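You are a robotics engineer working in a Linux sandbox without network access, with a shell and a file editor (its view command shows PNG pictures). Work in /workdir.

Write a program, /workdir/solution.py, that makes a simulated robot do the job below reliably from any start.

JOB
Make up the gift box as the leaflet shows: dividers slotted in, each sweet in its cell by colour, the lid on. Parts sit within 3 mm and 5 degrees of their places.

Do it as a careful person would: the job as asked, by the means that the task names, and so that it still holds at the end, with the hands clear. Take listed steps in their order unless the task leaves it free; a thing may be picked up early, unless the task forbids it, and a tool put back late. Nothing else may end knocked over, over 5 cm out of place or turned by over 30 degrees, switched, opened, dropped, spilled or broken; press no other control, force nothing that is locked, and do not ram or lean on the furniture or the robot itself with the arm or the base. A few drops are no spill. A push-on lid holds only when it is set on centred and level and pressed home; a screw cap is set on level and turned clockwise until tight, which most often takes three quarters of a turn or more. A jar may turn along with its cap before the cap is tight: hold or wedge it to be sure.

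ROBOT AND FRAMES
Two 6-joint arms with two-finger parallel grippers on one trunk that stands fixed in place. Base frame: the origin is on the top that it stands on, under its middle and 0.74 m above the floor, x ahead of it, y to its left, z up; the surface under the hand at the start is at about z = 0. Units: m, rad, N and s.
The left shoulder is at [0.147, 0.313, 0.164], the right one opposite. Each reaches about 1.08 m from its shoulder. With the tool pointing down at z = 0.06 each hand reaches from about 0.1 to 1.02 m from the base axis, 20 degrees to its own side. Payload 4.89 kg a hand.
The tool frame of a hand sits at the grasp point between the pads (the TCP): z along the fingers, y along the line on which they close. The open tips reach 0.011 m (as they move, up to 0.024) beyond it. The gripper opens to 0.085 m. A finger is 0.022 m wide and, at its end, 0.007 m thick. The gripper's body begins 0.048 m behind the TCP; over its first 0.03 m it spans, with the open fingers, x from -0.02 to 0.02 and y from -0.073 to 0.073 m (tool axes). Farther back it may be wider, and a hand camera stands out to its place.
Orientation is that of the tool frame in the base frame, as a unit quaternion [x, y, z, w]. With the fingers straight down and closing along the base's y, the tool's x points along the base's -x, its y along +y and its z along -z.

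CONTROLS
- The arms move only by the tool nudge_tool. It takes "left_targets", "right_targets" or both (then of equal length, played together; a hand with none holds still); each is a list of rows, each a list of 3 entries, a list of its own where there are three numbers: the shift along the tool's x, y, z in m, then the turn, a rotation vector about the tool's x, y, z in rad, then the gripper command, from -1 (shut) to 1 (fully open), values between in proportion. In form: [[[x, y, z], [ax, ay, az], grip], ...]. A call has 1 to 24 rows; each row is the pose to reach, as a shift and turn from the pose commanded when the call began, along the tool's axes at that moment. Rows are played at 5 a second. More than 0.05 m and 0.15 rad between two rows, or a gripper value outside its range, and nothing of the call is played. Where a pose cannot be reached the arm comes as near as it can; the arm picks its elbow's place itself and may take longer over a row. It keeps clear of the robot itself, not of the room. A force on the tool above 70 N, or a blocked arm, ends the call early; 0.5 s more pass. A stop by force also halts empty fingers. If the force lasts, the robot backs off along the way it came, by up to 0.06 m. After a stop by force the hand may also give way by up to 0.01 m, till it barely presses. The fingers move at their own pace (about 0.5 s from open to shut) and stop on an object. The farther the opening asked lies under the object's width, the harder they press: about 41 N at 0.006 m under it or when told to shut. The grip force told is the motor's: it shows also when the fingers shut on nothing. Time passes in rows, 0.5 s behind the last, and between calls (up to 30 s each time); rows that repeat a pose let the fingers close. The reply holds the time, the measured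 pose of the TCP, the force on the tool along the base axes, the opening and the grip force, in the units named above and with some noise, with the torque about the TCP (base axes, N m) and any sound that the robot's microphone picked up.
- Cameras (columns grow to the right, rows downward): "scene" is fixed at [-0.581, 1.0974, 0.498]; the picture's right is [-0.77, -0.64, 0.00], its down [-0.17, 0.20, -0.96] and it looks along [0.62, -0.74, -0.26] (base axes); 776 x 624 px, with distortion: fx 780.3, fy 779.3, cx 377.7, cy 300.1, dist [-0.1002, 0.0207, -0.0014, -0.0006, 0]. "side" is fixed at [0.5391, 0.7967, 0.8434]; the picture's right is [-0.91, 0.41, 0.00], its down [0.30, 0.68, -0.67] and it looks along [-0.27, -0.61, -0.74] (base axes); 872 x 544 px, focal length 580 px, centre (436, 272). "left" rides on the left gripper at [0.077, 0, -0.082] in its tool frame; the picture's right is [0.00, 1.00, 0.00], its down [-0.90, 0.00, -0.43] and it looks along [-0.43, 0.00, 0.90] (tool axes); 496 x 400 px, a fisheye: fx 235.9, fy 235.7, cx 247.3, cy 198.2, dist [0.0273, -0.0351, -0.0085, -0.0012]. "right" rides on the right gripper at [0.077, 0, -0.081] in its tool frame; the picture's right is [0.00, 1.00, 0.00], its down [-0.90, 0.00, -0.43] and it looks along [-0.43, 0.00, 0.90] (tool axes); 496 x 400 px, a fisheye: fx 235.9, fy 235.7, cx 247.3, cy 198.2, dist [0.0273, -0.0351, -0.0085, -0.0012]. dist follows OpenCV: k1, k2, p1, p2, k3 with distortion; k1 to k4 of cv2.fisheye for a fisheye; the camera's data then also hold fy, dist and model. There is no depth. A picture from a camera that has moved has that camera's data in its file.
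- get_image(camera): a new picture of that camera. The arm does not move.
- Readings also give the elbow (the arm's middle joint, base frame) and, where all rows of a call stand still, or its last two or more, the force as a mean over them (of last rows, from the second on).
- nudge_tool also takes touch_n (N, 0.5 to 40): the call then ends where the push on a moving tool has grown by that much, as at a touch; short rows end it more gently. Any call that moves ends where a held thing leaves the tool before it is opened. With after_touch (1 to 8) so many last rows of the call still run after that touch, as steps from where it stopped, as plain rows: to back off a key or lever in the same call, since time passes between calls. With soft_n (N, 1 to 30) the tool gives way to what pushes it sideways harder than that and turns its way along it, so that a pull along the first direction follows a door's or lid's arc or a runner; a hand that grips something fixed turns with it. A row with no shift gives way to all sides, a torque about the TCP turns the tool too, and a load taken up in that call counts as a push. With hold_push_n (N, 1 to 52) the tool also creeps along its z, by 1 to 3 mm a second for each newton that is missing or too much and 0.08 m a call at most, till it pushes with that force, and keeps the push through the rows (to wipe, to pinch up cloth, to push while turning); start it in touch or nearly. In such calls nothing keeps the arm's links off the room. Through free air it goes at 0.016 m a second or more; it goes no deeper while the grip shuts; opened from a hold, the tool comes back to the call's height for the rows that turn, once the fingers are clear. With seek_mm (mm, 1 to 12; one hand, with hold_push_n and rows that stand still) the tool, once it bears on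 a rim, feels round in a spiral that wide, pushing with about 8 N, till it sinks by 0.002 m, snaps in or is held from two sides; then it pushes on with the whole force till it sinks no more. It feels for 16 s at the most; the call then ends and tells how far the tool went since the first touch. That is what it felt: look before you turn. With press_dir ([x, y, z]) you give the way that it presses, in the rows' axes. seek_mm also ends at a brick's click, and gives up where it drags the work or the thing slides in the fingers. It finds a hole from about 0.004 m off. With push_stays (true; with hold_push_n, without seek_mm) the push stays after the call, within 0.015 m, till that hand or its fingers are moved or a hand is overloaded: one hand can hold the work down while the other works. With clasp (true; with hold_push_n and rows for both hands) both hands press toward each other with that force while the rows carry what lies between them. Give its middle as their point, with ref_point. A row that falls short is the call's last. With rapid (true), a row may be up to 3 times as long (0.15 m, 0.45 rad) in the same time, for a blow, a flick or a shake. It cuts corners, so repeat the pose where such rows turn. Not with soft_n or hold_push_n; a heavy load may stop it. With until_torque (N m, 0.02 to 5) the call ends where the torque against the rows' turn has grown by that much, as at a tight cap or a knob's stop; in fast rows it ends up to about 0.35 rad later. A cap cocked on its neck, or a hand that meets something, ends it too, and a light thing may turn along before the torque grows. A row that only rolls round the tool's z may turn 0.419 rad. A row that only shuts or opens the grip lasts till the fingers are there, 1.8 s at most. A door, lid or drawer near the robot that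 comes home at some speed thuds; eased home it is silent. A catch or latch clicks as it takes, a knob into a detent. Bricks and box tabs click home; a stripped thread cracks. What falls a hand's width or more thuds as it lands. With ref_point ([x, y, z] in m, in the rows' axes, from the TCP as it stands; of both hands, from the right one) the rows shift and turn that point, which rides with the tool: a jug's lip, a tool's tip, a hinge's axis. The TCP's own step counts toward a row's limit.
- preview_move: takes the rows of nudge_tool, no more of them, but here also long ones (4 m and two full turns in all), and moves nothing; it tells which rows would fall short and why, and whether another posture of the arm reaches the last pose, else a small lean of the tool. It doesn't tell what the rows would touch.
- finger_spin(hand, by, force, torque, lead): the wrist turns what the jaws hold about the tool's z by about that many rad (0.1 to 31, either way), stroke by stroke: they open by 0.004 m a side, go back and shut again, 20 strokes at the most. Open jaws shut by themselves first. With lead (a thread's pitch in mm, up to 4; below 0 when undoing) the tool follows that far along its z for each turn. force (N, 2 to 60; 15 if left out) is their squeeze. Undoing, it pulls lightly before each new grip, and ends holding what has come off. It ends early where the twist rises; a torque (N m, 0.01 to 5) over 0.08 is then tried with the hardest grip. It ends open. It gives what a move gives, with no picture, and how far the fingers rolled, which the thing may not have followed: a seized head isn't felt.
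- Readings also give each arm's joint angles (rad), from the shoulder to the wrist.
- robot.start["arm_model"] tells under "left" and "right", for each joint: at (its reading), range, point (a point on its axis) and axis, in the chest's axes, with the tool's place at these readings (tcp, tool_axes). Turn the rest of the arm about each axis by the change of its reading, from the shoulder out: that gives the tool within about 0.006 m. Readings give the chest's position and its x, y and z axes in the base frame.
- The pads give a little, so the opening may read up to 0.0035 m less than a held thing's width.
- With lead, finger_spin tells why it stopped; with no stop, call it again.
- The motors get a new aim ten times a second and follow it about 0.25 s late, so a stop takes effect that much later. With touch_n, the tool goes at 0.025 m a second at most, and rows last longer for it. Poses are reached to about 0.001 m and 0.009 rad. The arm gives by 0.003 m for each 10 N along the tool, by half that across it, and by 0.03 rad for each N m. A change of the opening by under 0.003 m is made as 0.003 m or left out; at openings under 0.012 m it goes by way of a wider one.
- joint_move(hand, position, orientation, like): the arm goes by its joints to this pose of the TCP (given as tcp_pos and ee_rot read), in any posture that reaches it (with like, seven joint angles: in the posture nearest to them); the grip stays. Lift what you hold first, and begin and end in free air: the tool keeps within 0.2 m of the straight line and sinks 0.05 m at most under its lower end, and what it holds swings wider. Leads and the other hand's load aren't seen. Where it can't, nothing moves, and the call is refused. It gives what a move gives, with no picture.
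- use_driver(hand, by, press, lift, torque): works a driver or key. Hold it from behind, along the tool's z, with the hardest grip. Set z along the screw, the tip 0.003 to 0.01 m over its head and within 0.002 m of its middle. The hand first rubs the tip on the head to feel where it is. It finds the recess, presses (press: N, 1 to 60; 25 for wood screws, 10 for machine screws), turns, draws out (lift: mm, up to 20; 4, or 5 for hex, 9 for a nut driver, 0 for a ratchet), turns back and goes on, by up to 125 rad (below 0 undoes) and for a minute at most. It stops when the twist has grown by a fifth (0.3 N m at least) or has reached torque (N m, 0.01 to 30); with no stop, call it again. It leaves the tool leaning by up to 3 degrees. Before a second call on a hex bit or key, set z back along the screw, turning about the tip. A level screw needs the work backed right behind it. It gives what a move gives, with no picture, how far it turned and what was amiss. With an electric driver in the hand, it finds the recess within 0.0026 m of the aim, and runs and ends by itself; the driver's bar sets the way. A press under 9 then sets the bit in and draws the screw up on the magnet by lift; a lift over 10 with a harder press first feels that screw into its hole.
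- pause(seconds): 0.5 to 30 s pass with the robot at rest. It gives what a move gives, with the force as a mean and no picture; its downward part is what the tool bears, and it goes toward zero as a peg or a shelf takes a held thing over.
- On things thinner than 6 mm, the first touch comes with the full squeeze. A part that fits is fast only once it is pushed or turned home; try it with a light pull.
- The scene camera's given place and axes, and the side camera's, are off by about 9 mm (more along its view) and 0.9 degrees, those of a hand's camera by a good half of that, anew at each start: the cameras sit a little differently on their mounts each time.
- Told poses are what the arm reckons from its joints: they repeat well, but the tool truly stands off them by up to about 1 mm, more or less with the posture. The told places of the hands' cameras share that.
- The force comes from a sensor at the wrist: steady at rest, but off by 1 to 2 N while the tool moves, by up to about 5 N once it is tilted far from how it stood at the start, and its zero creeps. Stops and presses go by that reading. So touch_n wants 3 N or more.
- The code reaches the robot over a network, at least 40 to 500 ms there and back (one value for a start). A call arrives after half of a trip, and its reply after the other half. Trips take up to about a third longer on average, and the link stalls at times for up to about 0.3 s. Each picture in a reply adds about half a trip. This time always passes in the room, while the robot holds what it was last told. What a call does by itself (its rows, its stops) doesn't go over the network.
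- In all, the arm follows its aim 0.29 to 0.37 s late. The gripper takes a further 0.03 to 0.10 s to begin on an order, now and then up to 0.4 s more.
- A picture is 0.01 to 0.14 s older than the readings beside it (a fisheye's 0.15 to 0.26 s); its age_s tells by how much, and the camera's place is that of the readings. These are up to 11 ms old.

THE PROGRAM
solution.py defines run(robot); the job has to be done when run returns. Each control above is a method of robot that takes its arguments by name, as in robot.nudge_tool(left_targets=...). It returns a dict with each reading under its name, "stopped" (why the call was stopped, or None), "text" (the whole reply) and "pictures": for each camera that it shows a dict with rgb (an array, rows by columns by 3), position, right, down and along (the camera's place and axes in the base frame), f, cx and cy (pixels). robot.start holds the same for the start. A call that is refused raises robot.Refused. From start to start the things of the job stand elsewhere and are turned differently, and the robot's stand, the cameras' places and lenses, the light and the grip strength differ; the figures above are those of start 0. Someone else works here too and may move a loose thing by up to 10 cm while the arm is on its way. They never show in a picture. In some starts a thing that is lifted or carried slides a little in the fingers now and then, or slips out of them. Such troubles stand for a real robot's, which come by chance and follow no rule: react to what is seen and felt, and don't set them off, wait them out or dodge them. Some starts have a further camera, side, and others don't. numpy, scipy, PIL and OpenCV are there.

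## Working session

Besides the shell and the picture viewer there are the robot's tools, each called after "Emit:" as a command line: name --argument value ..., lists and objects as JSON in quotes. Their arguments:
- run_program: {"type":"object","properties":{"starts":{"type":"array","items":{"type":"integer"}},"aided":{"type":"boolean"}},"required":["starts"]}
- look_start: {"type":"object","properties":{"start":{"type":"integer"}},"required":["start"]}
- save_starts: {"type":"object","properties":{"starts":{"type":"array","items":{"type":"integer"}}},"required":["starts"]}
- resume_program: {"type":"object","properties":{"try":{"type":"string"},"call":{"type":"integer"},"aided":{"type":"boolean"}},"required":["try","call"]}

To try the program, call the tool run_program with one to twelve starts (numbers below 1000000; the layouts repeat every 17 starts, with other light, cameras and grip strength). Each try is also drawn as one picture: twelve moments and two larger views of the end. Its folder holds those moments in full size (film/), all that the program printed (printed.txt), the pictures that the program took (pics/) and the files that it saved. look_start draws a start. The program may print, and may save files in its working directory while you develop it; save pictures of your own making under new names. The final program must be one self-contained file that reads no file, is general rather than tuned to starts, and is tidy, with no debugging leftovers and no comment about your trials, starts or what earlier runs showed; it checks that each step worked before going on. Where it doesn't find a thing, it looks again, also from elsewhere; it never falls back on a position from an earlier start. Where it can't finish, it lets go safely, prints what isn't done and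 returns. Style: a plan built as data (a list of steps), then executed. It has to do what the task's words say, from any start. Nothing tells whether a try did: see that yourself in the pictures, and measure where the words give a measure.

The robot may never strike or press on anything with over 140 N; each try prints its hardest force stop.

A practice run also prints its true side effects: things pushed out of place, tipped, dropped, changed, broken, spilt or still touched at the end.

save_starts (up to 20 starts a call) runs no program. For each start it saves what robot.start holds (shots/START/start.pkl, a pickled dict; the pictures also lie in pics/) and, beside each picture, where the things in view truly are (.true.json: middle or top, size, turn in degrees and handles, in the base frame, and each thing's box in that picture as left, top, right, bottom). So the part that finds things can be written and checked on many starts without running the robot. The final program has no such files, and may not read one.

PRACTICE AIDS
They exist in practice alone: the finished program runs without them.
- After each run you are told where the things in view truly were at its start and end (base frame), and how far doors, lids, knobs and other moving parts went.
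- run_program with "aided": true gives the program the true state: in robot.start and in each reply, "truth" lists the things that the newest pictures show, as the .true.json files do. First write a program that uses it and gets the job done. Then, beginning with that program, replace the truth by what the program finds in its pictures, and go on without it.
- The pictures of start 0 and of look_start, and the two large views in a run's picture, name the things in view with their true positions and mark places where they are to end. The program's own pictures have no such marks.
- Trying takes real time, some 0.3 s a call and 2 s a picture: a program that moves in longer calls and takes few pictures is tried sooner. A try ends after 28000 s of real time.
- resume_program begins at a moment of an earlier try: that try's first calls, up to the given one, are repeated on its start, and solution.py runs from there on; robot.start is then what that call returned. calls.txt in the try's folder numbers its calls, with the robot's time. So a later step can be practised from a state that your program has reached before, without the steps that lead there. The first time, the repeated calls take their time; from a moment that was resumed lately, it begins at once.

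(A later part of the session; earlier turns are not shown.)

```bash
cd /workdir && sed -n '421,$p' job.py
```

```text
        hand.go(hand.pose.at_height(bench.over(hand, place, height).pos[2]), stride=0.005)
    raise Trouble("it does not go into its grooves")


def slot_divider(bench, kind, side):
    hand, passes = take_divider(bench, kind), 0
    while hand.load.held.rot[2, 2] > -0.5:
        if (passes := passes + 1) > 3:
            raise Trouble("it could not be turned upright")
        hand = hand_over(bench, hand, kind)
    place, wall = choose_places(bench, hand, kind, side)
    work_into_grooves(bench, hand, kind, place, wall)
    hand.lower(-0.002)
    hand.let_go(0.012)
    bench.lost = hand.tool.pos
    hand.rise(0.07)
    view = hand.look()
    bench.track_box([view])
    fit = fit_outline([view], DIVIDER[kind], bench.box @ place, (0, 0.002, 0, 0, 0, 0.01), (3, 2, 1.5))
    note('seated', fit.support, (bench.box @ place).to_local(fit.frame.pos) * 1000)
    if fit.support < 0.4 or apart(fit.frame.pos, (bench.box @ place).pos) > 0.003:
        raise Trouble("it does not show in its grooves")
    bench.slotted.append((kind, place))
    bench.lost = None


# ---------------------------------------------------------------- sweets

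TRAY_AREA = np.array([0.33, 0.3, 0])
TRAY_SPOTS = [spot(0.36, 0.3, 0.22, 0, -0.3)] + [spot(x, y, 0.11, 0, -0.1) for x, y in (
    (0.33, 0.3), (0.33, 0.18), (0.41, 0.24), (0.41, 0.36), (0.34, 0.43), (0.42, 0.48), (0.25, 0.2))]
SWEET_OPEN = 0.053
SWEET_LIFT = CARRY_HEIGHT - TRAY_FLOOR
CELL_DIAGONAL = np.radians(38.7)
LEANS = (-0.85, 0.35)


def sweet_pose(top, yaw, lean=0.0):
    """The tool's pose with the pads on the widest part of an upright sweet."""
    return Pose(top - 0.0175 * UP, yaw, lean).backed(0.014 + 0.004 * abs(lean))


def spot_sweets(bench, view, centre=TRAY_AREA, radius=0.28):
    """Brings the list of loose sweets up to date, and gives those that this picture shows."""
    seen = [sweet for sweet in find_sweets(view, centre, radius, TRAY_FLOOR + SWEET_HEIGHT)
            if not bench.in_box(sweet.top, 0.015)]
    bench.loose = seen + [old for old in bench.loose if all(apart(old.top, new.top) > 0.03 for new in seen)]
    return seen


def loose_sweet(bench, colour):
    """A sweet of this colour that stands outside the box: a clear one, and far from the arm's foot."""
    hand = bench.left
    views = bench.looks(hand, TRAY_SPOTS)
    while not (sweets := [sweet for sweet in bench.loose if sweet.colour == colour]):
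        view = next(views, None)
        if not view:
            return None
        spot_sweets(bench, view)
    return max(sweets, key=lambda sweet: min(sweet.contrast, 0.6) + apart(sweet.top, hand.base))


def pinch(hand, opening):
    """Closes on a sweet a little more at a time, till it is held, but too lightly to dent."""
    while opening > 0.027:
        hand.set_opening(opening)
        squeeze = hand.squeeze
        note('pinch', opening * 1000, hand.opening * 1000, squeeze)
        if squeeze > 2.2:
            return
        hand.set_opening(opening + 0.005)
        opening -= (3.8 - squeeze) / 2800
    raise Trouble("the fingers missed the sweet")


def best_sweet_pose(bench, top, leans, opening):
    """A pose at an upright sweet that the arm can reach, with room for the hand."""
    hand, blocks = bench.left, [block for block in bench.blocks() if apart(block.frame.pos, top) > 0.02]
    for lean in leans:
        middle = np.arctan2(*hand.outward(top)[1::-1]) if lean < 0 else hand.neutral_yaw(top)
        poses = [sweet_pose(top, middle + yaw, lean) for yaw in np.radians([0, -20, 20, -40, 40, -60, 60, -80, 80])]
        poses.sort(key=lambda pose: -min(room(pose, opening, blocks) // 0.003, 2))
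        for pose in [pose for pose in poses if clear_of_back(pose)][:4]:
            if hand.can_pick(pose, SWEET_LIFT):
                return pose
    return None


def take_sweet(bench, sweet):
    hand = bench.left
    pose = best_sweet_pose(bench, sweet.top, (0, -0.3, -0.5, -0.7), SWEET_OPEN)
    if not pose:
        raise Trouble(f"the {sweet.colour} sweet is out of reach")
    hand.asked_opening = SWEET_OPEN
    hand.travel(pose.shifted(SWEET_LIFT * UP))
    sightings = 0
    for _ in range(2):
        for seen in spot_sweets(bench, hand.look(), sweet.top, 0.12):
            if seen.colour == sweet.colour and apart(seen.top, sweet.top) < 0.012:
                note('sweet', sweet.colour, pose.lean, (seen.top - sweet.top) * 1000, seen.contrast)
                sweet, pose, sightings = seen, sweet_pose(seen.top, pose.yaw, pose.lean), sightings + 1
        hand.settle(pose.shifted(0.04 * UP), 0.0012)
    bench.loose = [other for other in bench.loose if apart(other.top, sweet.top) > 0.02]
    if not sightings:
        raise Trouble(f"the {sweet.colour} sweet is not where it was seen")
    if not hand.go(pose, stride=0.003, touch_n=3) and hand.pose.pos[2] > pose.pos[2] + 0.008:
        raise Trouble(f"something is in the way to the {sweet.colour} sweet")
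    pinch(hand, SWEET_WIDTH - 0.0013)
    hand.load = Load(hand.tool.inverse() @ Frame.flat(*sweet.top[:2], 0), hand.pose)
    bench.vacated.append(sweet.top)
    hand.go(hand.pose.shifted(SWEET_LIFT * UP), stride=0.01)


def set_down(hand, pose):
    """Lowers the held sweet to about that pose, till it stands, and lets it go."""
    hand.settle(pose.shifted(0.03 * UP), 0.001)
    hand.tare()
    if not hand.go(pose.shifted(0.011 * UP), stride=0.002, touch_n=3):
        raise Trouble("something is in the sweet's way")
    hand.lower(0)
    hand.press_down(1.3, pose.pos[2] - 0.003, 0.0012)
    note('down', (hand.pose.pos - pose.pos) * 1000, hand.push, hand.opening, hand.squeeze)
    hand.let_go(0.004)
    hand.rise(0.05)


def set_on_tray(bench, lean):
    """Sets the held sweet where another has stood, with the tool at this lean, and gives its top."""
    hand = bench.left
    free = [top for top in bench.vacated if all(apart(top, other.top) > 0.05 for other in bench.loose)]
    for top in sorted(free, key=lambda top: -apart(top, hand.base))[:4]:
        pose = best_sweet_pose(bench, top, [lean], SWEET_WIDTH + 0.004)
        if pose:
            hand.travel(pose.shifted((SWEET_LIFT + 0.005) * UP))
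            set_down(hand, pose.shifted(0.002 * UP))
            return top
    raise Trouble("there is no free place on the tray")


def drag(bench, top, step):
    """Lays the finger tips lightly on a sweet's top and draws it along. False if no top is at that height."""
    hand = bench.left
    hand.asked_opening = 0.014
    pose = Pose(top + tip_reach(0.014) * UP, hand.easy_yaw(top, bench.box.yaw, np.pi / 2))
    hand.travel(pose.shifted(0.02 * UP))
    hand.settle(pose.shifted(0.012 * UP))
    hand.tare()
    touched = hand.go(pose.shifted(0.004 * UP), stride=0.001, touch_n=3) and hand.press_down(1.5, pose.pos[2] - 0.006, 0.0006)
    note('drag', touched, (hand.pose.pos - pose.pos) * 1000, hand.push, step * 1000)
    if touched:
        hand.nudge([(*(t * step[:2]), 0, 0) for t in (0.15, 0.3, 0.45, 0.6, 0.8, 1, 1, 1)])
    hand.rise(0.04)
    return touched


def look_into(bench, colour, cell):
    """The top of the sweet of this colour that stands in the cell, if there is one."""
    hand = bench.left
    for turned in (0, 1.2, -1.2):
        def aim():
            top = bench.cell_top(cell)
            way = top - bench.box.pos + 0.02 * heading(hand.neutral_yaw(top))
            return Pose(top + 0.055 * UP, hand.easy_yaw(top, np.arctan2(way[1], way[0]), 2 * np.pi) * 0.5
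                        + hand.neutral_yaw(top) * 0.5 + turned)

        hand.asked_opening = SWEET_OPEN
        view = bench.hover(hand, aim)
        for sweet in find_sweets(view, bench.cell_top(cell), 0.022, BOX_FLOOR + SWEET_HEIGHT):
            note('in cell', sweet.colour, cell, bench.box.rot.T @ (sweet.top - bench.cell_top(cell)) * 1000, sweet.contrast)
            if sweet.colour == colour:
                return sweet.top
    return None


def centre_sweet(bench, colour, cell):
    """Draws the sweet in this cell to the cell's middle. False if no sweet of this colour stands there."""
    for tolerance in (0.0016, 0.0018, 0.002, 0.0022):
        top = look_into(bench, colour, cell)
        if top is not None and apart(top, bench.cell_top(cell)) < tolerance:
            return True
        if top is None or not drag(bench, top, bench.cell_top(cell) - top):
            break
    return False


def fallen_sweet(bench, colour, places):
    """A sweet of this colour that has tipped over or stands in the box, but not in a cell that is done."""
    for place in places:
        views = bench.survey(bench.left, place)
        for view in views:
            spot_sweets(bench, view)
        done = [bench.cell_top(cell) - SWEET_HEIGHT / 2 * UP for cell, right in bench.filled.items() if right]
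        for sweet in find_tumbled(views, colour, place, SURVEY_RADIUS):
            note('tumbled', sweet.score, sweet.tilt, sweet.middle * 1000) if sweet.score > 0.5 else None
            astray = sweet.tilt > 0.4 or bench.in_box(sweet.middle)
            if sweet.score > 0.58 and astray and all(np.linalg.norm(sweet.middle - other) > 0.016 for other in done):
                bench.loose = [other for other in bench.loose if apart(other.top, sweet.middle) > 0.03]
                return sweet
    return None


def righting_grips(bench, sweet):
    """Ways to take a fallen sweet, the best first: the room for the hand, the pose, the opening,
    and the lean at which the sweet will be nearest to upright."""
    hand, blocks, ways = bench.left, bench.blocks(), []
    yaws = hand.neutral_yaw(sweet.middle) + np.radians(np.arange(-150, 151, 6))
    leans = (0,) if bench.in_box(sweet.middle) else (0, LEANS[1], -0.4, -0.8)
    for yaw, lean, (opening, back, cost) in product(yaws, leans, ((0.054, 0.016, 0), (0.046, 0.016, 0.2), (0.05, 0.028, 0.6))):
        pose = Pose(sweet.middle, yaw, lean).backed(back)
        final = np.clip(lean + np.arctan2(sweet.axis @ heading(yaw), sweet.axis[2]), *LEANS)
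        tilt = np.arccos(np.clip((turn((lean - final) * heading(yaw + np.pi / 2)) @ sweet.axis)[2], -1, 1))
        gap = room(pose, opening, blocks)
        cost += max(tilt, 0.3) + 1500 * max(0.0015 - gap, 0) + 0.1 * (hand.twist(pose) + abs(lean))
        ways.append((cost, gap, pose, opening, final))
    return [way[1:] for way in sorted(ways, key=lambda way: way[0])]


def stand_up(bench, colour, places):
    """Brings a fallen sweet of this colour back onto the tray, upright."""
    hand, drags = bench.left, 0
    for _ in range(7):
        sweet = fallen_sweet(bench, colour, places)
        if not sweet:
            return
        bench.lost, ways = sweet.middle, righting_grips(bench, sweet)
        middle = bench.cell_top(np.rint(bench.box.to_local(sweet.middle)[:2] / CELL))
        on_floor = bench.in_box(sweet.middle) and sweet.middle[2] < BOX_FLOOR + 0.024
        if on_floor and apart(sweet.middle, middle) > 0.003 and drags < 2:
            drags += 1
            drag(bench, sweet.middle + (SWEET_HEIGHT / 2 + 0.004 * np.sin(sweet.tilt)) * UP, middle - sweet.middle)
            places = [middle]
            continue
        way = next((way for way in ways[:40] if hand.can_pick(way[1], SWEET_LIFT)), None)
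        if not way:
            raise Trouble(f"the fallen {colour} sweet is out of reach")
        gap, pose, hand.asked_opening, final = way
        note('righting', gap, pose.angles, hand.asked_opening, final)
        hand.travel(pose.shifted(0.05 * UP))
        hand.settle(pose.shifted(0.035 * UP))
        if not hand.go(pose, stride=0.002, touch_n=3):
            hand.lower(-0.002)
        note('reached', (hand.pose.pos - pose.pos) * 1000)
        pinch(hand, SWEET_WIDTH)
        hand.load = Load(hand.tool.inverse() @ Frame.flat(*sweet.middle[:2], 0), hand.pose)
        hand.go(hand.pose.shifted(max(CARRY_HEIGHT + 0.022 - sweet.middle[2], 0.03) * UP), stride=0.008)
        bench.lost = set_on_tray(bench, final)
        places, drags = [bench.lost], 0
    raise Trouble(f"the fallen {colour} sweet could not be stood up")


def put_in_cell(bench, cell):
    """The fingers go in along a diagonal of the cell, where there is room for them."""
    hand = bench.left
    middle = bench.cell_top(cell)
    turns = [np.pi / 2 + side * CELL_DIAGONAL + k * np.pi for side in (1, -1) for k in (0, 1)]

    def aim(turned):
        top = bench.cell_top(cell)
        return sweet_pose(top, hand.easy_yaw(top, bench.box.yaw + turned, 2 * np.pi))

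    turns.sort(key=lambda turned: hand.twist(aim(turned)) - 15 * heading(aim(turned).yaw) @ (middle - bench.box.pos))
    lift = CARRY_HEIGHT - BOX_FLOOR
    turned = next((turned for turned in turns if hand.can_pick(aim(turned), lift)), None)
    if turned is None:
        raise Trouble("the cell is out of reach")
    bench.filled[cell] = False
    bench.hover(hand, lambda: aim(turned).shifted(lift * UP))
    set_down(hand, aim(turned))


def fill_cell(bench, colour, cell):
    """Sees to it that a sweet of this colour stands in the middle of the cell."""
    hand = bench.use(bench.left)
    if cell in bench.filled:
        bench.filled[cell] = centre_sweet(bench, colour, cell)
        if bench.filled[cell]:
            bench.lost = None
            return
    if bench.lost is not None or cell in bench.filled:
        stand_up(bench, colour, [place for place in (bench.lost, bench.box.pos) if place is not None])
        bench.lost = None
    sweet = loose_sweet(bench, colour)
    if not sweet:
        stand_up(bench, colour, [TRAY_AREA, (TRAY_AREA + bench.box.pos) / 2, bench.box.pos])
        raise Trouble(f"no {colour} sweet stood on the tray")
    take_sweet(bench, sweet)
    if abs(hand.pose.lean) > 0.1:
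        take_sweet(bench, replace(sweet, top=set_on_tray(bench, hand.pose.lean)))
        if abs(hand.pose.lean) > 0.1:
            raise Trouble("the sweet can't be taken from straight above")
    put_in_cell(bench, cell)
    bench.filled[cell] = centre_sweet(bench, colour, cell)
    if not bench.filled[cell]:
        raise Trouble("the sweet does not stand in the middle of its cell")


# ---------------------------------------------------------------- the lid

LID_AREA = np.array([0.5, -0.35, 0])
LID_SPOTS = [spot(0.5, -0.38, 0.28), spot(0.42, -0.3, 0.22, -0.5), spot(0.45, -0.48, 0.22, 0.5)]
LID_GRIP = spot(0, 0, 0.0355).frame
LID_HOME = Frame.flat(0, 0, 0, BOX_RIM - PLUG_DEPTH)


def take_lid(bench):
    hand, fit = bench.right, None
    if bench.lost is not None:
        fit = find_fallen_lid(bench.survey(hand, bench.lost), bench.lost, SURVEY_RADIUS)
    fit = fit or next(filter(None, (find_lid(view, LID_AREA, 0.25) for view in bench.looks(hand, LID_SPOTS))), None)
    if not fit:
        bench.lost = bench.box.pos
        raise Trouble("the lid was not found")
    lid = fit.frame.facing(hand.easy_yaw(fit.frame.pos, fit.frame.yaw))
    hand.asked_opening = 0.036
    hand.travel(hand.pose_for(lid @ LID_GRIP).backed(0.075))
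    for _ in range(2):
        fit = fit_outline([hand.look()], LID, lid)
        note('lid', fit.support, lid.to_local(fit.frame.pos) * 1000, wrap(fit.frame.yaw - lid.yaw), lid.pos[2], lid.rot[2])
        if fit.support < 0.5:
            raise Trouble("the lid is not where it was seen")
        lid = fit.frame
        hand.settle(hand.pose_for(lid @ LID_GRIP).backed(0.03))
    pose = hand.pose_for(lid @ LID_GRIP)
    if not hand.go(pose, stride=0.003, touch_n=5) and hand.off(pose) > 0.006:
        raise Trouble("something is in the way to the lid's handle")
    hand.load = Load(clamp(hand, lid, 2 * HANDLE_HALF[1]), hand.pose)
    height = max(CARRY_HEIGHT, lid.pos[2] + 0.03)
    hand.go(hand.pose.shifted((height - lid.pos[2]) * UP), stride=0.01)
    hand.go(hand.pose.shifted(min(0.35 - lid.pos[0], 0) * AXES[0] * (not bench.in_box(lid.pos))))
    return height


def put_lid_on(bench):
    hand = bench.use(bench.right)
    if bench.lost is None:
        bench.hover(hand, lambda: Pose(bench.box.pos + TRAVEL_HEIGHT * UP, hand.easy_yaw(bench.box.pos, bench.box.yaw)))
    height = take_lid(bench)
    place = min((LID_HOME @ flip for flip in FLIPS), key=lambda place: hand.twist(bench.over(hand, place, 0)))
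    still = np.zeros(3)
    wiggles = [circle(0.001), swing(still, 0, 0.012), circle(0.002), swing(still, 0, 0.025), circle(0.003)]
    for _ in range(4):
        bench.level(hand, place @ Frame.flat(0, 0, 0.07), height)
        view = bench.hover(hand, lambda: bench.over(hand, place, BOX_RIM + 0.025))
        measure_load(hand, view, LID, (0.003, 0.002, 0, 0, 0, 0.02))
        hand.settle(bench.over(hand, place, BOX_RIM + 0.003))
        if bench.sink(hand, place, [], 4, wiggles)[0]:
            break
        height = CARRY_HEIGHT
        hand.rise(0.02)
    else:
        raise Trouble("it does not go into the box")
    hand.press_down(20, hand.pose.pos[2] - 0.004, 0.001)
    note('pressed', hand.push, (hand.tool @ hand.load.held).pos[2] * 1000)
    hand.lower(-0.006)
    hand.let_go(0.02)
    bench.lost = hand.tool.pos
    hand.rise(0.06)
    view = hand.look()
    fit = fit_outline([view], LID, bench.box @ place, (0.003, 0.003, 0.002, 0.01, 0.01, 0.02))
    miss = (bench.box @ place).inverse() @ fit.frame
    note('lid on', fit.support, miss.pos * 1000, turn_vector(miss.rot))
    if fit.support < 0.5 or np.linalg.norm(miss.pos) > 0.004 or np.linalg.norm(turn_vector(miss.rot)) > 0.035:
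        raise Trouble("it does not sit level on the box")
    bench.lost = None


# ---------------------------------------------------------------- the plan

LEAFLET = [["pink", "green", "purple"],
           ["white", "yellow", "white"],
           ["purple", "green", "pink"]]
CELLS = [(f"the {colour} sweet in row {row + 1}, cell {column + 1}", (colour, (column - 1, 1 - row)))
         for row, colours in enumerate(LEAFLET) for column, colour in enumerate(colours)]

PLAN = [("clear the hands", clear_hands, ()),
        *[(f"look at the box with the {side} hand", calibrate, (side,)) for side in ("left", "right")],
        *[(f"slot in the {which} {kind} divider", slot_divider, (kind, side))
          for kind in ("long", "short") for which, side in (("first", 1), ("second", -1))],
        *[(f"put {what}", fill_cell, arguments) for what, arguments in CELLS],
        *[(f"check {what}", fill_cell, arguments) for what, arguments in CELLS],
        ("put the lid on", put_lid_on, ()),
        ("clear the hands", clear_hands, ())]
TRIES = 8


def carry_out(bench, name, action, arguments):
    """Tries a step till it works. False if it never does."""
    for _ in range(TRIES):
        try:
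            note('STEP', name)
            action(bench, *arguments)
            return True
        except Trouble as trouble:
            print(f"{name}: {trouble}")
            note('TROUBLE', str(trouble))
            bench.recover()
    return False


def run(robot):
    bench = Bench(robot)
    for index, step in enumerate(PLAN):
        if not carry_out(bench, *step):
            carry_out(bench, *PLAN[-1])
            print("Not done: " + "; ".join(name for name, _, _ in PLAN[index:-1]))
            return
    print("The gift box is made up.")
```

```bash
cd /workdir && cat src/c_box.py src/c_stray.py src/d_sweets.py src/e_tumbled.py
```

```text
# ---------------------------------------------------------------- the parts' outlines

SIDES = [(axis, sign * AXES[axis], AXES[1 - axis]) for axis in (0, 1) for sign in (1, -1)]


def box_outline(with_floor):
    segments = []
    for axis, out, along in SIDES:
        length, groove = BOX_INNER[1 - axis] - 0.005, GROOVE[1 - axis]
        outer = out * BOX_HALF[axis] + BOX_RIM * UP
        segments.append((outer - length * along, outer + length * along, -out, UP, -UP))
        for a, b in ((-length, -groove - 0.006), (0.006 - groove, groove - 0.006), (groove + 0.006, length)):
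            for z, bright in ((BOX_RIM, out), (BOX_FLOOR, -out))[:1 + with_floor]:
                inner = out * BOX_INNER[axis] + z * UP
                segments.append((inner + a * along, inner + b * along, bright, -out, -UP))
    return Outline(segments)


def block_segments(half, bottom, top):
    """The silhouette of a dark block."""
    segments = []
    for axis, out, along in SIDES:
        middle, reach = out * half[axis], along * (half[1 - axis] - min(half) / 2)
        segments.append((middle + top * UP - reach, middle + top * UP + reach, out, UP, out))
        segments.append((middle + bottom * UP - reach, middle + bottom * UP + reach, out, out, -UP))
    return segments


def divider_outline(kind, tint):
    """A divider's silhouette from any side."""
    half = np.array([DIVIDER_HALF[kind], DIVIDER_THICK / 2, DIVIDER_HEIGHT / 2])
    segments = []
    for i, j, k in permutations(range(3)):
        for shown, hidden in product((AXES[i], -AXES[i]), (AXES[j], -AXES[j])):
            middle, reach = (shown + hidden + UP) * half, AXES[k] * (half[k] - 0.001)
            segments.append((middle - reach, middle + reach, shown + hidden, shown, hidden))
    return Outline(segments, tint)


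def lid_outline():
    segments = []
    for axis, out, along in SIDES:
        reach = along * (PLUG_HALF[1 - axis] - PLUG_WIDTH - 0.002)
        for inset, bright in ((0, -out), (PLUG_WIDTH, out)):
            middle = out * (PLUG_HALF[axis] - inset) + PLUG_DEPTH * UP
            segments.append((middle - reach, middle + reach, bright, UP, -UP))
    return Outline(segments + block_segments(HANDLE_HALF, LID_TOP, HANDLE_TOP))


EMPTY_BOX = box_outline(True)
BOX_TOP = box_outline(False)
LID = lid_outline()
DIVIDER_TINT = {"long": np.float32([1, -2, 1]), "short": np.float32([-1, 0, 1])}
DIVIDER = {kind: divider_outline(kind, -0.6 * tint) for kind, tint in DIVIDER_TINT.items()}
DARK_DIVIDER = {kind: divider_outline(kind, WOODY) for kind in DIVIDER}


# ---------------------------------------------------------------- finding parts

CELL_SIZE = 0.002


def find_bars(view, feature, centre, radius, z, bars, width, contrast, count):
    """Where thin bars, high in the picture `feature`, lie on the plane at height z. Each bar is
    (x, y, half length in x, half length in y, weight). Gives scores and frames, best first."""
    margin = max(np.hypot(abs(x) + dx, abs(y) + dy) for x, y, dx, dy, _ in bars)
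    flat, seen = view.from_above(Frame.flat(*centre[:2], 0, z), radius + margin, CELL_SIZE, feature)
    size, kernel = len(flat), int(width / CELL_SIZE) | 1
    ticks = (np.arange(size) - size // 2) * CELL_SIZE
    within = np.hypot(*np.meshgrid(ticks, ticks)) < radius
    found = []
    for yaw in np.radians(np.arange(0, 180, 3)):
        warp = cv2.getRotationMatrix2D((size // 2, size // 2), np.degrees(yaw), 1)
        turned = cv2.warpAffine(flat, warp, (size, size))
        valid = cv2.warpAffine(seen.astype(np.float32), warp, (size, size))
        ridges = [valid * np.tanh(cv2.morphologyEx(cv2.blur(turned, smooth), cv2.MORPH_TOPHAT, across) / contrast)
                  for smooth, across in (((3, 1), np.ones((kernel, 1))), ((1, 3), np.ones((1, kernel))))]
        score = 0
        for x, y, dx, dy, weight in bars:
            mean = cv2.blur(ridges[int(dy > dx)], (int(2 * dx / CELL_SIZE) | 1, int(2 * dy / CELL_SIZE) | 1))
            score = score + weight * np.roll(mean, (-round(y / CELL_SIZE), -round(x / CELL_SIZE)), (0, 1))
        peaks = np.argwhere(within & (score > 0.25) & (score == cv2.dilate(score, np.ones((9, 15)))))
        for row, col in peaks:
            x, y, _ = Frame.flat(*centre[:2], yaw).to_world([ticks[col], ticks[row], 0])
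            found.append((score[row, col], Frame.flat(x, y, yaw)))
    return distinct(found, lambda one, other: alike(one, other, margin), count)


def distinct(found, same, count=6):
    """Of pairs of a score and a frame, the best ones that are not the same as a better one."""
    kept = []
    for score, frame in sorted(found, key=lambda pair: -pair[0]):
        if len(kept) < count and not any(same(frame, other) for _, other in kept):
            kept.append((score, frame))
    return kept


def alike(one, other, length=0.1):
    along, across, _ = np.abs(one.to_local(other.pos))
    return along < length and across < 0.017 and abs(wrap(one.yaw - other.yaw, np.pi)) < 0.35


def stopped_bar(half, half_width, beyond):
    return [(0, 0, half, half_width, 1.0)] + [(s * (half + beyond), 0, beyond - 0.004, half_width, -0.3) for s in (1, -1)]


def best_fit(view, outline, frames, least_support, least_count):
    freedom = ON_TABLE if view.camera.calibrated else (0.02, 0.02, 0.006, 0.015, 0.015, 0.2)
    fits = [fit_outline([view], outline, frame, freedom) for frame in frames]
    fits = [fit for fit in fits if fit.support > least_support and fit.count > least_count]
    return max(fits, key=lambda fit: fit.count, default=None)


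def find_box(view, centre, radius):
    x, y = (BOX_HALF + BOX_INNER) / 2
    bars = [(s * x, 0, 0.002, y, 0.25) for s in (1, -1)] + [(0, s * y, x, 0.002, 0.25) for s in (1, -1)]
    frames = [frame for _, frame in find_bars(view, view.log[..., 1], centre, radius, BOX_RIM, bars, 0.018, 0.2, 5)]
    slack = BOX_HALF[0] - BOX_HALF[1]
    frames += [frame @ Frame.flat(sx * slack, sy * slack, np.pi / 2)
               for frame in frames[:1] for sx in (1, -1) for sy in (1, -1)]
    return best_fit(view, BOX_TOP, frames, 0.7, 90)


def find_lid(view, centre, radius):
    bars = stopped_bar(HANDLE_HALF[0], 0.006, 0.012)
    handles = find_bars(view, view.log @ RED, centre, radius, HANDLE_TOP - 0.005, bars, 0.04, 0.6, 6)
    return best_fit(view, LID, [frame for _, frame in handles], 0.5, 110)


def redness(view, frame):
    """How much redder than its surroundings the top of a divider at `frame` is."""
    along = np.linspace(-0.08, 0.08, 40)[:, None] * AXES[0]
    means = []
    for offset in (DIVIDER_HEIGHT * UP, 0.015 * AXES[1], -0.015 * AXES[1]):
        pixels = view.project(frame.to_world(along + offset))
        u, v = np.rint(pixels[view.sees(pixels)]).astype(int).T
        means.append(np.median(view.log[v, u] @ RED) if len(u) else 0.0)
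    return means[0] - max(means[1:])


def find_racked(views, kind, centre, radius):
    """Scores and frames of the dividers of this kind that stand upright in their holder."""
    bars, found = stopped_bar(DIVIDER_HALF[kind], 0.002, 0.01), []
    for view in views:
        feature = {"long": 1.5, "short": -1.0}[kind] * view.log @ RED - np.log(np.maximum(view.rgb @ WOODY, 0) + 10)
        for score, bar in find_bars(view, feature, centre, radius, RACK_FLOOR + 0.018, bars, 0.026, 0.6, 6):
            dark = fit_outline(views, DARK_DIVIDER[kind], bar.at_height(RACK_FLOOR))
            score += dark.support + fit_outline(views, DIVIDER[kind], dark.frame, reaches=(2, 1.5)).support
            red = max(redness(other, dark.frame) for other in views) > 0.1
            if score > 1.6 and red == (kind == "long"):
                found.append((score, dark.frame))
    return distinct(found, alike)


# ---------------------------------------------------------------- dividers and a lid that have fallen

ANY_WAY = (0.01, 0.01, 0.01, 0.3, 0.1, 0.1)
DIVIDER_MIDDLE = Frame.flat(0, 0, 0, DIVIDER_HEIGHT / 2)


def trace_axis(views, ridges, half, guesses):
    """Moves guesses of a bar's two ends till the bar lies on the ridges in all pictures."""
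    random = np.random.default_rng(0)
    ticks = np.r_[np.linspace(-half + 0.003, half - 0.003, 16), -half - 0.008, half + 0.008]
    weights = np.r_[np.ones(16), -1.5, -1.5]
    for _ in range(8):
        middles, ways = guesses.mean(1), guesses[:, 1] - guesses[:, 0]
        ways /= np.linalg.norm(ways, axis=1, keepdims=True)
        points = middles[:, None] + ticks[:, None] * ways[:, None]
        scores = -500 * np.maximum(-points[:, :16, 2].min(1), 0)
        for view, ridge in zip(views, ridges):
            pixels = view.project(points).astype(np.float32)
            scores += cv2.remap(ridge, pixels[..., 0], pixels[..., 1], cv2.INTER_LINEAR) @ weights
        best = np.argsort(-scores)[:60]
        ends = (middles[best, None] + np.array([[-half], [half]]) * ways[best, None]).reshape(-1, 6)
        guesses = random.multivariate_normal(ends.mean(0), 2 * np.cov(ends.T) + 1e-6 * np.eye(6), 600).reshape(-1, 2, 3)
    return ends.mean(0).reshape(2, 3)


def trace_bars(views, tint, half, half_width, centre, radius):
    """Frames in the middles of bars of this tint, with x along them, from pictures taken from several sides."""
    random = np.random.default_rng(0)
    features = [cv2.blur(view.log, (2, 2)) @ tint for view in views]
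    ridges = [view.clear * np.tanh(cv2.morphologyEx(feature, cv2.MORPH_TOPHAT, np.ones((35, 35))) / 0.4)
              for view, feature in zip(views, features)]
    ridges = [cv2.GaussianBlur(ridge, (0, 0), 2.5).astype(np.float32) for ridge in ridges]
    frames = []
    for view, feature in zip(views, features):
        for _, bar in find_bars(view, feature, centre, radius, 0.03, stopped_bar(half, half_width, 0.012), 0.05, 0.4, 3):
            ends = bar.to_world([[-half, 0, 0.03], [half, 0, 0.03]])
            guesses = view.on_plane(view.project(ends), random.uniform(0, 0.08, (2000, 2)))
            guesses += random.normal(0, 0.004, guesses.shape) + random.normal(0, 0.01, (2000, 1, 1)) * bar.rot[:, 0]
            start, end = trace_axis(views, ridges, half, guesses)
            x, y, z = end - start
            if all(np.abs((start + end) / 2 - frame.pos).max() > 0.004 for frame in frames):
                rot = turn(np.arctan2(y, x) * UP) @ turn(-np.arctan2(z, np.hypot(x, y)) * AXES[1])
                frames.append(Frame((start + end) / 2, rot))
    return frames


def find_strays(views, kind, centre, radius):
    """The dividers of this kind, however they lie. Each frame's z is the side that belongs up."""
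    found = []
    for bar in trace_bars(views, DIVIDER_TINT[kind], DIVIDER_HALF[kind], 0.003, centre, radius):
        for roll in np.radians([0, 35, 90, 145]):
            guess = bar @ Frame(np.zeros(3), turn(roll * AXES[0])) @ DIVIDER_MIDDLE.inverse()
            fit = fit_outline(views, DIVIDER[kind], guess, ANY_WAY, (7, 5, 3, 2, 1.5))
            if fit.support > 0.45:
                found.append((fit.support, fit.frame @ DIVIDER_MIDDLE))
    strays = []
    for support, middle in distinct(found, lambda one, other: np.linalg.norm(one.pos - other.pos) < 0.02):
        side = notch_side(views, kind, middle) * {"long": 1, "short": -1}[kind]
        note('stray', kind, support, side, middle.pos * 1000, middle.rot[2])
        if abs(side) > 0.6:
            strays.append(middle @ Frame(np.zeros(3), turn(np.pi * (side < 0) * AXES[0])) @ DIVIDER_MIDDLE.inverse())
    return strays


def notch_side(views, kind, middle):
    """Above zero if the notches open toward the z of the frame in a divider's middle, else below."""
    notch, total = GROOVE[int(kind == "short")], 0.0
    for view in views:
        for x, (z, side) in product((notch, -notch), ((0.008, 1), (-0.008, -1))):
            pixels = view.project(middle.to_world([[x + dx, 0, z + dz] for dx in (0, 0.007, -0.007)
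                                                   for dz in (-0.002, 0, 0.002)])).astype(np.float32)[None]
            if view.sees(pixels).all():
                gap, *flanks = cv2.remap(view.log, pixels[..., 0], pixels[..., 1], cv2.INTER_LINEAR).reshape(3, 3, 3).mean(1)
                total += side * min(np.linalg.norm(gap - flank) for flank in flanks)
    return total


def find_fallen_lid(views, centre, radius):
    """The lid, also if it lies on something or leans on it."""
    fits = []
    for bar in trace_bars(views, RED, HANDLE_HALF[0], HANDLE_HALF[1], centre, radius):
        for tilt in [np.zeros(3)] + [0.2 * heading(k * np.pi / 4) for k in range(8)]:
            handle = Frame.flat(*bar.pos[:2], bar.yaw, bar.pos[2]) @ Frame(np.zeros(3), turn(tilt))
            guess = handle @ Frame.flat(0, 0, 0, -(LID_TOP + HANDLE_TOP) / 2)
            fits.append(fit_outline(views, LID, guess, ANY_WAY, (10, 7, 5, 3, 2, 1.5)))
    note('fallen lid', [round(f.support, 2) for f in fits])
    return max((fit for fit in fits if fit.support > 0.5), key=lambda fit: fit.support, default=None)


# Each sweet has a dot on its top. Per colour, in log colour: the dot against the dough,
# and the dough's red and blue against its green. Brightness counts little, as shadows change it.
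SWEET_LOOKS = {"pink": ((0.06, 0.34, -0.42), (0.44, 0.06)),
               "green": ((0.0, -0.43, 0.0), (-0.18, -0.74)),
               "purple": ((0.08, 0.36, -0.11), (0.33, 0.41)),
               "white": ((0.41, -0.46, -0.53), (0.03, -0.07)),
               "yellow": ((-0.32, -0.04, 0.14), (0.17, -1.08))}
SHADE_PROOF = np.float32(np.eye(3) - 0.25)
CHROMA = np.float32([[1, 0], [-1, -1], [0, 1]])


@dataclass(eq=False)
class Sweet:
    colour: str
    top: np.ndarray
    contrast: float


def off_tint(chroma, tint):
    """How far a colour is from the tint, which may be paler or deeper."""
    depth = np.clip(chroma @ tint / np.dot(tint, tint), 0.4, 1.35)
    return np.linalg.norm(chroma - depth[..., None] * tint, axis=-1)


def ring_of(image, radius):
    angles = np.arange(8) * np.pi / 4
    return np.array([np.roll(image, (round(radius * np.sin(a)), round(radius * np.cos(a))), (0, 1)) for a in angles])


def dot_middle(view, rough, way):
    flat, _ = view.from_above(Frame.flat(*rough[:2], 0, rough[2]), 0.0065, 0.00025, view.log)
    ticks = (np.arange(len(flat)) - len(flat) // 2) * 0.00025
    x, y = np.meshgrid(ticks, ticks)
    level, reach = flat @ SHADE_PROOF @ way, np.hypot(x, y)
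    low, high = np.median(level[reach > 0.006]), np.median(level[reach < 0.002])
    weight = np.clip(3 * (level - low) / max(high - low, 0.05) - 1, 0, 1) * (reach < 0.006) + 1e-6
    return rough + np.array([(weight * x).sum(), (weight * y).sum(), 0]) / weight.sum()


def find_sweets(view, centre, radius, z):
    """The upright sweets whose tops are at about height z, the clearest first."""
    plane = Frame.flat(*centre[:2], 0, z)
    flat, seen = view.from_above(plane, radius + 0.015, 0.001, view.log)
    flat = cv2.blur(flat, (3, 3)) @ SHADE_PROOF
    seen = cv2.erode(seen.astype(np.uint8), np.ones((11, 11))) > 0
    near = ring_of(flat, 7)
    dough = np.median(near, 0)
    chroma = dough @ CHROMA
    even = np.sort(np.linalg.norm(ring_of(flat, 12) @ CHROMA - chroma, axis=-1), 0)[4] < 0.25
    found = []
    for colour, (mark, tint) in SWEET_LOOKS.items():
        way = np.float32(mark / np.dot(mark, mark))
        contrast = flat @ way - (near @ way).max(0)
        peaks = (contrast > 0.3) & (contrast == cv2.dilate(contrast, np.ones((11, 11))))
        tinted = off_tint(chroma, tint) < max(0.14, 0.18 * np.linalg.norm(tint))
        for row, col in np.argwhere(peaks & seen & even & tinted):
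            change = flat[row, col] - dough[row, col]
            rough = plane.to_world([(col - len(flat) // 2) * 0.001, (row - len(flat) // 2) * 0.001, 0])
            if change @ way > 0.8 * np.linalg.norm(change) * np.linalg.norm(way) and apart(rough, centre) < radius:
                found.append(Sweet(colour, dot_middle(view, rough, way), contrast[row, col]))
    sweets = []
    for sweet in sorted(found, key=lambda sweet: -sweet.contrast):
        if all(apart(sweet.top, other.top) > 0.03 for other in sweets):
            sweets.append(sweet)
    return sweets


# ---------------------------------------------------------------- sweets that have fallen

def sweet_surface():
    """Points on a sweet about its middle, their normals, and whether they lie on its cup."""
    profile = np.array([(0, 0), (8, 0), (16, 0), (18, 6), (20, 12), (19.5, 18), (17, 23.5), (12, 28), (5, 30.5)]) / 1000
    samples = []
    for low, high in zip(profile, profile[1:]):
        (radius, z), (dr, dz) = (low + high) / 2, (high - low) / np.linalg.norm(high - low)
        for angle in np.linspace(0, 2 * np.pi, round(radius / 0.001), endpoint=False):
            samples.append([*(radius * heading(angle) + (z - SWEET_HEIGHT / 2) * UP),
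                            *(dz * heading(angle) - dr * UP), z < 0.012])
    samples = np.array(samples)
    return samples[:, :3], samples[:, 3:6], samples[:, 6] > 0


SWEET_POINTS, SWEET_NORMALS, ON_CUP = sweet_surface()


@dataclass
class Tumbled:
    middle: np.ndarray
    axis: np.ndarray
    score: float

    @property
    def tilt(self):
        return np.arccos(np.clip(self.axis[2], -1, 1))


def sweet_map(view, colour):
    """Per pixel: how much it looks like this dough, like a cup and like this dot, then its colour."""
    mark, tint = SWEET_LOOKS[colour]
    log = cv2.GaussianBlur(view.log, (0, 0), 0.7)
    chroma, light = log @ CHROMA, log[..., 1] - np.median(log[..., 1][view.clear])
    dough = np.exp(-(off_tint(chroma, tint) / 0.2) ** 2)
    if colour == "white":
        dough *= np.clip((light + 0.3) / 0.3, 0, 1)
    cup = np.exp(-(off_tint(chroma, (0.12, -0.12)) / 0.22) ** 2) * np.clip((-0.1 - light) / 0.3, 0, 1)
    level = log @ SHADE_PROOF @ np.float32(mark / np.dot(mark, mark))
    dot = np.clip(cv2.morphologyEx(level, cv2.MORPH_TOPHAT, np.ones((13, 13))), 0, 1)
    return (np.dstack([dough, cup, dot, log]) * view.clear[..., None]).astype(np.float32)


def sweet_scores(views, maps, middles, axes):
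    """How well sweets at these places, with these axes, would explain the pictures."""
    first = np.cross(axes, [0.6, 0.8, 0.01])
    first /= np.linalg.norm(first, axis=1, keepdims=True)
    turns = np.stack([first, np.cross(axes, first), axes], 1)
    points, normals = middles[:, None] + SWEET_POINTS @ turns, SWEET_NORMALS @ turns
    total = 0
    for view, image in zip(views, maps):
        def at(spots):
            pixels = view.project(spots).astype(np.float32)
            u, v = np.clip(np.rint(pixels).astype(int), 0, np.array(image.shape[1::-1]) - 1).transpose(2, 0, 1)
            return image[v, u]

        sight = view.eye.pos - middles
        sight /= np.linalg.norm(sight, axis=1, keepdims=True)
        facing = (normals * sight[:, None]).sum(2)
        inner, outer = at(points - 0.0015 * normals), at(points + 0.0025 * normals)
        match = np.where(ON_CUP, inner[..., 1], inner[..., 0])
        contrast = match * np.tanh(np.linalg.norm(inner[..., 3:] - outer[..., 3:], axis=2) / 0.4)
        front, rim = np.maximum(facing, 0), np.maximum(0.35 - np.abs(facing), 0)
        dot = at((middles + SWEET_HEIGHT / 2 * axes)[:, None])[:, 0, 2]
        total = total + (0.5 * (front * match).sum(1) / front.sum(1) + 0.5 * (rim * contrast).sum(1) / rim.sum(1)
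                         + 0.15 * (dot - 0.4) * np.clip(3 * (axes * sight).sum(1), 0, 1))
    return total / len(views)


def find_tumbled(views, colour, centre, radius):
    """The sweets of this colour, however they lie, from pictures taken from several sides."""
    random = np.random.default_rng(0)
    maps = [sweet_map(view, colour) for view in views]
    heights, blobs = np.arange(0.016, 0.06, 0.007), []
    for z in heights:
        flats = [view.from_above(Frame.flat(*centre[:2], 0, z), radius, CELL_SIZE, image[..., 0] + 0.7 * image[..., 1])[0]
                 for view, image in zip(views, maps)]
        blobs.append(np.mean([cv2.blur(flat, (15, 15)) - 0.7 * cv2.blur(flat, (35, 35)) for flat in flats], 0))
    blob, found = np.max(blobs, 0), []
    peaks = np.argwhere((blob > 0.15) & (blob == cv2.dilate(blob, np.ones((13, 13)))))
    for row, col in sorted(peaks, key=lambda peak: -blob[tuple(peak)])[:10]:
        x, y = centre[:2] + (np.array([col, row]) - len(blob) // 2) * CELL_SIZE
        z = heights[np.argmax([layer[row, col] for layer in blobs])]
        guesses = np.c_[random.normal([x, y, z], [0.004, 0.004, 0.007], (800, 3)), random.normal(size=(800, 3))]
        for _ in range(9):
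            guesses[:, 3:] /= np.linalg.norm(guesses[:, 3:], axis=1, keepdims=True)
            guesses[:, 2] = np.maximum(guesses[:, 2], SWEET_HEIGHT / 2)
            scores = sweet_scores(views, maps, guesses[:, :3], guesses[:, 3:])
            best = guesses[np.argsort(-scores)[:25]]
            guesses = random.multivariate_normal(best.mean(0), 1.5 * np.cov(best.T) + np.diag([1e-7] * 3 + [1e-3] * 3), 250)
        middle, axis = best.mean(0).reshape(2, 3)
        found.append(Tumbled(middle, axis / np.linalg.norm(axis), scores.max()))
    return sorted(found, key=lambda sweet: -sweet.score)
```

Emit:
run_program --starts '[1,7,11]' --aided true

```text
start 1: the program ran to its end; ended at 1338 s after 870 calls; force stops 0; side effects: none; picture: runs/017_start1/film.png
truly, at the start (base frame, m): wooden gift box middle [0.362, 0.014, 0.023], turned -4.0 degrees; long divider middle [0.156, -0.214, 0.02], turned -127.0 degrees; short divider middle [0.21, -0.254, 0.02], turned -127.0 degrees; long divider middle [0.183, -0.234, 0.02], turned -127.0 degrees; short divider middle [0.238, -0.275, 0.02], turned -127.0 degrees; pink mochi sweet middle [0.36, 0.325, 0.02], turned -89.0 degrees; green mochi sweet middle [0.285, 0.398, 0.02], turned -52.0 degrees; purple mochi sweet middle [0.212, 0.25, 0.02], turned -15.0 degrees; white mochi sweet middle [0.286, 0.324, 0.02], turned 22.0 degrees; yellow mochi sweet middle [0.211, 0.398, 0.02], turned 59.0 degrees; white mochi sweet middle [0.36, 0.251, 0.02], turned 96.0 degrees; purple mochi sweet middle [0.286, 0.25, 0.02], turned 133.0 degrees; green mochi sweet middle [0.212, 0.324, 0.02], turned 170.0 degrees; pink mochi sweet middle [0.359, 0.399, 0.02], turned -153.0 degrees; clear lid middle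 [0.462, -0.342, 0.016], turned 122.0 degrees; red tape gun middle [0.204, 0.904, 0.029], turned 10.0 degrees
truly, at the end (base frame, m): wooden gift box middle [0.364, 0.015, 0.023], turned -4.0 degrees; long divider middle [0.361, -0.016, 0.018], turned 176.0 degrees; short divider middle [0.399, 0.013, 0.018], turned -94.0 degrees; long divider middle [0.366, 0.046, 0.018], turned 176.0 degrees; short divider middle [0.329, 0.018, 0.018], turned -94.0 degrees; pink mochi sweet middle [0.299, 0.082, 0.022], turned -50.0 degrees; green mochi sweet middle [0.368, 0.077, 0.022], turned -26.0 degrees; purple mochi sweet middle [0.29, -0.043, 0.022], turned -44.0 degrees; white mochi sweet middle [0.434, 0.011, 0.022], turned -34.0 degrees; yellow mochi sweet middle [0.364, 0.014, 0.022], turned -11.0 degrees; white mochi sweet middle [0.294, 0.02, 0.022], turned 47.0 degrees; purple mochi sweet middle [0.438, 0.071, 0.022], turned -171.0 degrees; green mochi sweet middle [0.359, -0.047, 0.022], turned 124.0 degrees; pink mochi sweet middle [0.429, -0.052, 0.022], turned 129.0 degrees; clear lid middle [0.363, 0.015, 0.056], turned 176.0 degrees; sweets tray middle [0.286, 0.324, 0.006], turned -89.0 degrees
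The gift box is made up.

start 7: the program ran to its end; ended at 1311 s after 850 calls; force stops 0; side effects: none; picture: runs/017_start7/film.png
truly, at the start (base frame, m): wooden gift box middle [0.294, 0.021, 0.023], turned 33.0 degrees; long divider middle [0.181, -0.329, 0.02], turned -61.0 degrees; short divider middle [0.241, -0.296, 0.02], turned -61.0 degrees; long divider middle [0.211, -0.312, 0.02], turned -61.0 degrees; short divider middle [0.27, -0.279, 0.02], turned -61.0 degrees; pink mochi sweet middle [0.371, 0.313, 0.02], turned -87.0 degrees; green mochi sweet middle [0.293, 0.384, 0.02], turned -50.0 degrees; purple mochi sweet middle [0.226, 0.233, 0.02], turned -13.0 degrees; white mochi sweet middle [0.297, 0.31, 0.02], turned 24.0 degrees; yellow mochi sweet middle [0.219, 0.38, 0.02], turned 61.0 degrees; white mochi sweet middle [0.374, 0.239, 0.02], turned 98.0 degrees; purple mochi sweet middle [0.3, 0.236, 0.02], turned 135.0 degrees; green mochi sweet middle [0.223, 0.307, 0.02], turned 172.0 degrees; pink mochi sweet middle [0.367, 0.387, 0.02], turned -151.0 degrees; clear lid middle [0.501, -0.306, 0.016], turned -96.0 degrees; gift box leaflet middle [0.595, 0.12, 0.133], turned -88.0 degrees
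truly, at the end (base frame, m): wooden gift box middle [0.292, 0.019, 0.023], turned 33.0 degrees; long divider middle [0.309, -0.007, 0.018], turned -147.0 degrees; short divider middle [0.263, 0.0, 0.018], turned -57.0 degrees; long divider middle [0.276, 0.045, 0.018], turned -147.0 degrees; short divider middle [0.322, 0.038, 0.018], turned -57.0 degrees; pink mochi sweet middle [0.2, 0.034, 0.022], turned 172.0 degrees; green mochi sweet middle [0.259, 0.071, 0.022], turned -85.0 degrees; purple mochi sweet middle [0.267, -0.071, 0.022], turned -93.0 degrees; white mochi sweet middle [0.352, 0.056, 0.022], turned -1.0 degrees; yellow mochi sweet middle [0.293, 0.019, 0.022], turned 34.0 degrees; white mochi sweet middle [0.234, -0.019, 0.022], turned 9.0 degrees; purple mochi sweet middle [0.319, 0.109, 0.022], turned 127.0 degrees; green mochi sweet middle [0.326, -0.033, 0.022], turned 167.0 degrees; pink mochi sweet middle [0.385, 0.004, 0.022], turned 171.0 degrees; clear lid middle [0.292, 0.019, 0.056], turned -147.0 degrees; sweets tray middle [0.297, 0.31, 0.006], turned -87.0 degrees
The gift box is made up.

start 11: the program ran to its end; ended at 1176 s after 784 calls; force stops 0; side effects: none; picture: runs/017_start11/film.png
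truly, at the start (base frame, m): wooden gift box middle [0.276, -0.052, 0.023], turned -167.0 degrees; long divider middle [0.243, -0.316, 0.02], turned -76.0 degrees; short divider middle [0.309, -0.3, 0.02], turned -76.0 degrees; long divider middle [0.276, -0.308, 0.02], turned -76.0 degrees; short divider middle [0.342, -0.292, 0.02], turned -76.0 degrees; pink mochi sweet middle [0.352, 0.248, 0.02], turned -78.0 degrees; green mochi sweet middle [0.264, 0.304, 0.02], turned -41.0 degrees; purple mochi sweet middle [0.223, 0.144, 0.02], turned -4.0 degrees; white mochi sweet middle [0.279, 0.232, 0.02], turned 33.0 degrees; yellow mochi sweet middle [0.191, 0.289, 0.02], turned 70.0 degrees; white mochi sweet middle [0.368, 0.175, 0.02], turned 107.0 degrees; purple mochi sweet middle [0.295, 0.16, 0.02], turned 144.0 degrees; green mochi sweet middle [0.207, 0.216, 0.02], turned -179.0 degrees; pink mochi sweet middle [0.336, 0.32, 0.02], turned -142.0 degrees; clear lid middle [0.569, -0.293, 0.016], turned 9.0 degrees; gift box leaflet middle [0.584, 0.081, 0.133], turned -85.0 degrees
truly, at the end (base frame, m): wooden gift box middle [0.277, -0.052, 0.023], turned -166.0 degrees; long divider middle [0.27, -0.022, 0.018], turned -166.0 degrees; short divider middle [0.243, -0.06, 0.018], turned 104.0 degrees; long divider middle [0.284, -0.082, 0.018], turned 14.0 degrees; short divider middle [0.311, -0.043, 0.018], turned 104.0 degrees; pink mochi sweet middle [0.195, -0.008, 0.022], turned 174.0 degrees; green mochi sweet middle [0.292, -0.113, 0.022], turned -69.0 degrees; purple mochi sweet middle [0.224, -0.128, 0.022], turned -84.0 degrees; white mochi sweet middle [0.209, -0.068, 0.022], turned -69.0 degrees; yellow mochi sweet middle [0.277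, -0.053, 0.022], turned 55.0 degrees; white mochi sweet middle [0.345, -0.036, 0.022], turned 88.0 degrees; purple mochi sweet middle [0.33, 0.025, 0.022], turned 132.0 degrees; green mochi sweet middle [0.263, 0.008, 0.022], turned 165.0 degrees; pink mochi sweet middle [0.359, -0.096, 0.022], turned 173.0 degrees; clear lid middle [0.277, -0.053, 0.056], turned 14.0 degrees; divider holder middle [0.292, -0.304, 0.009], turned -76.0 degrees
put the lid on: the lid is not where it was seen
The gift box is made up.
```

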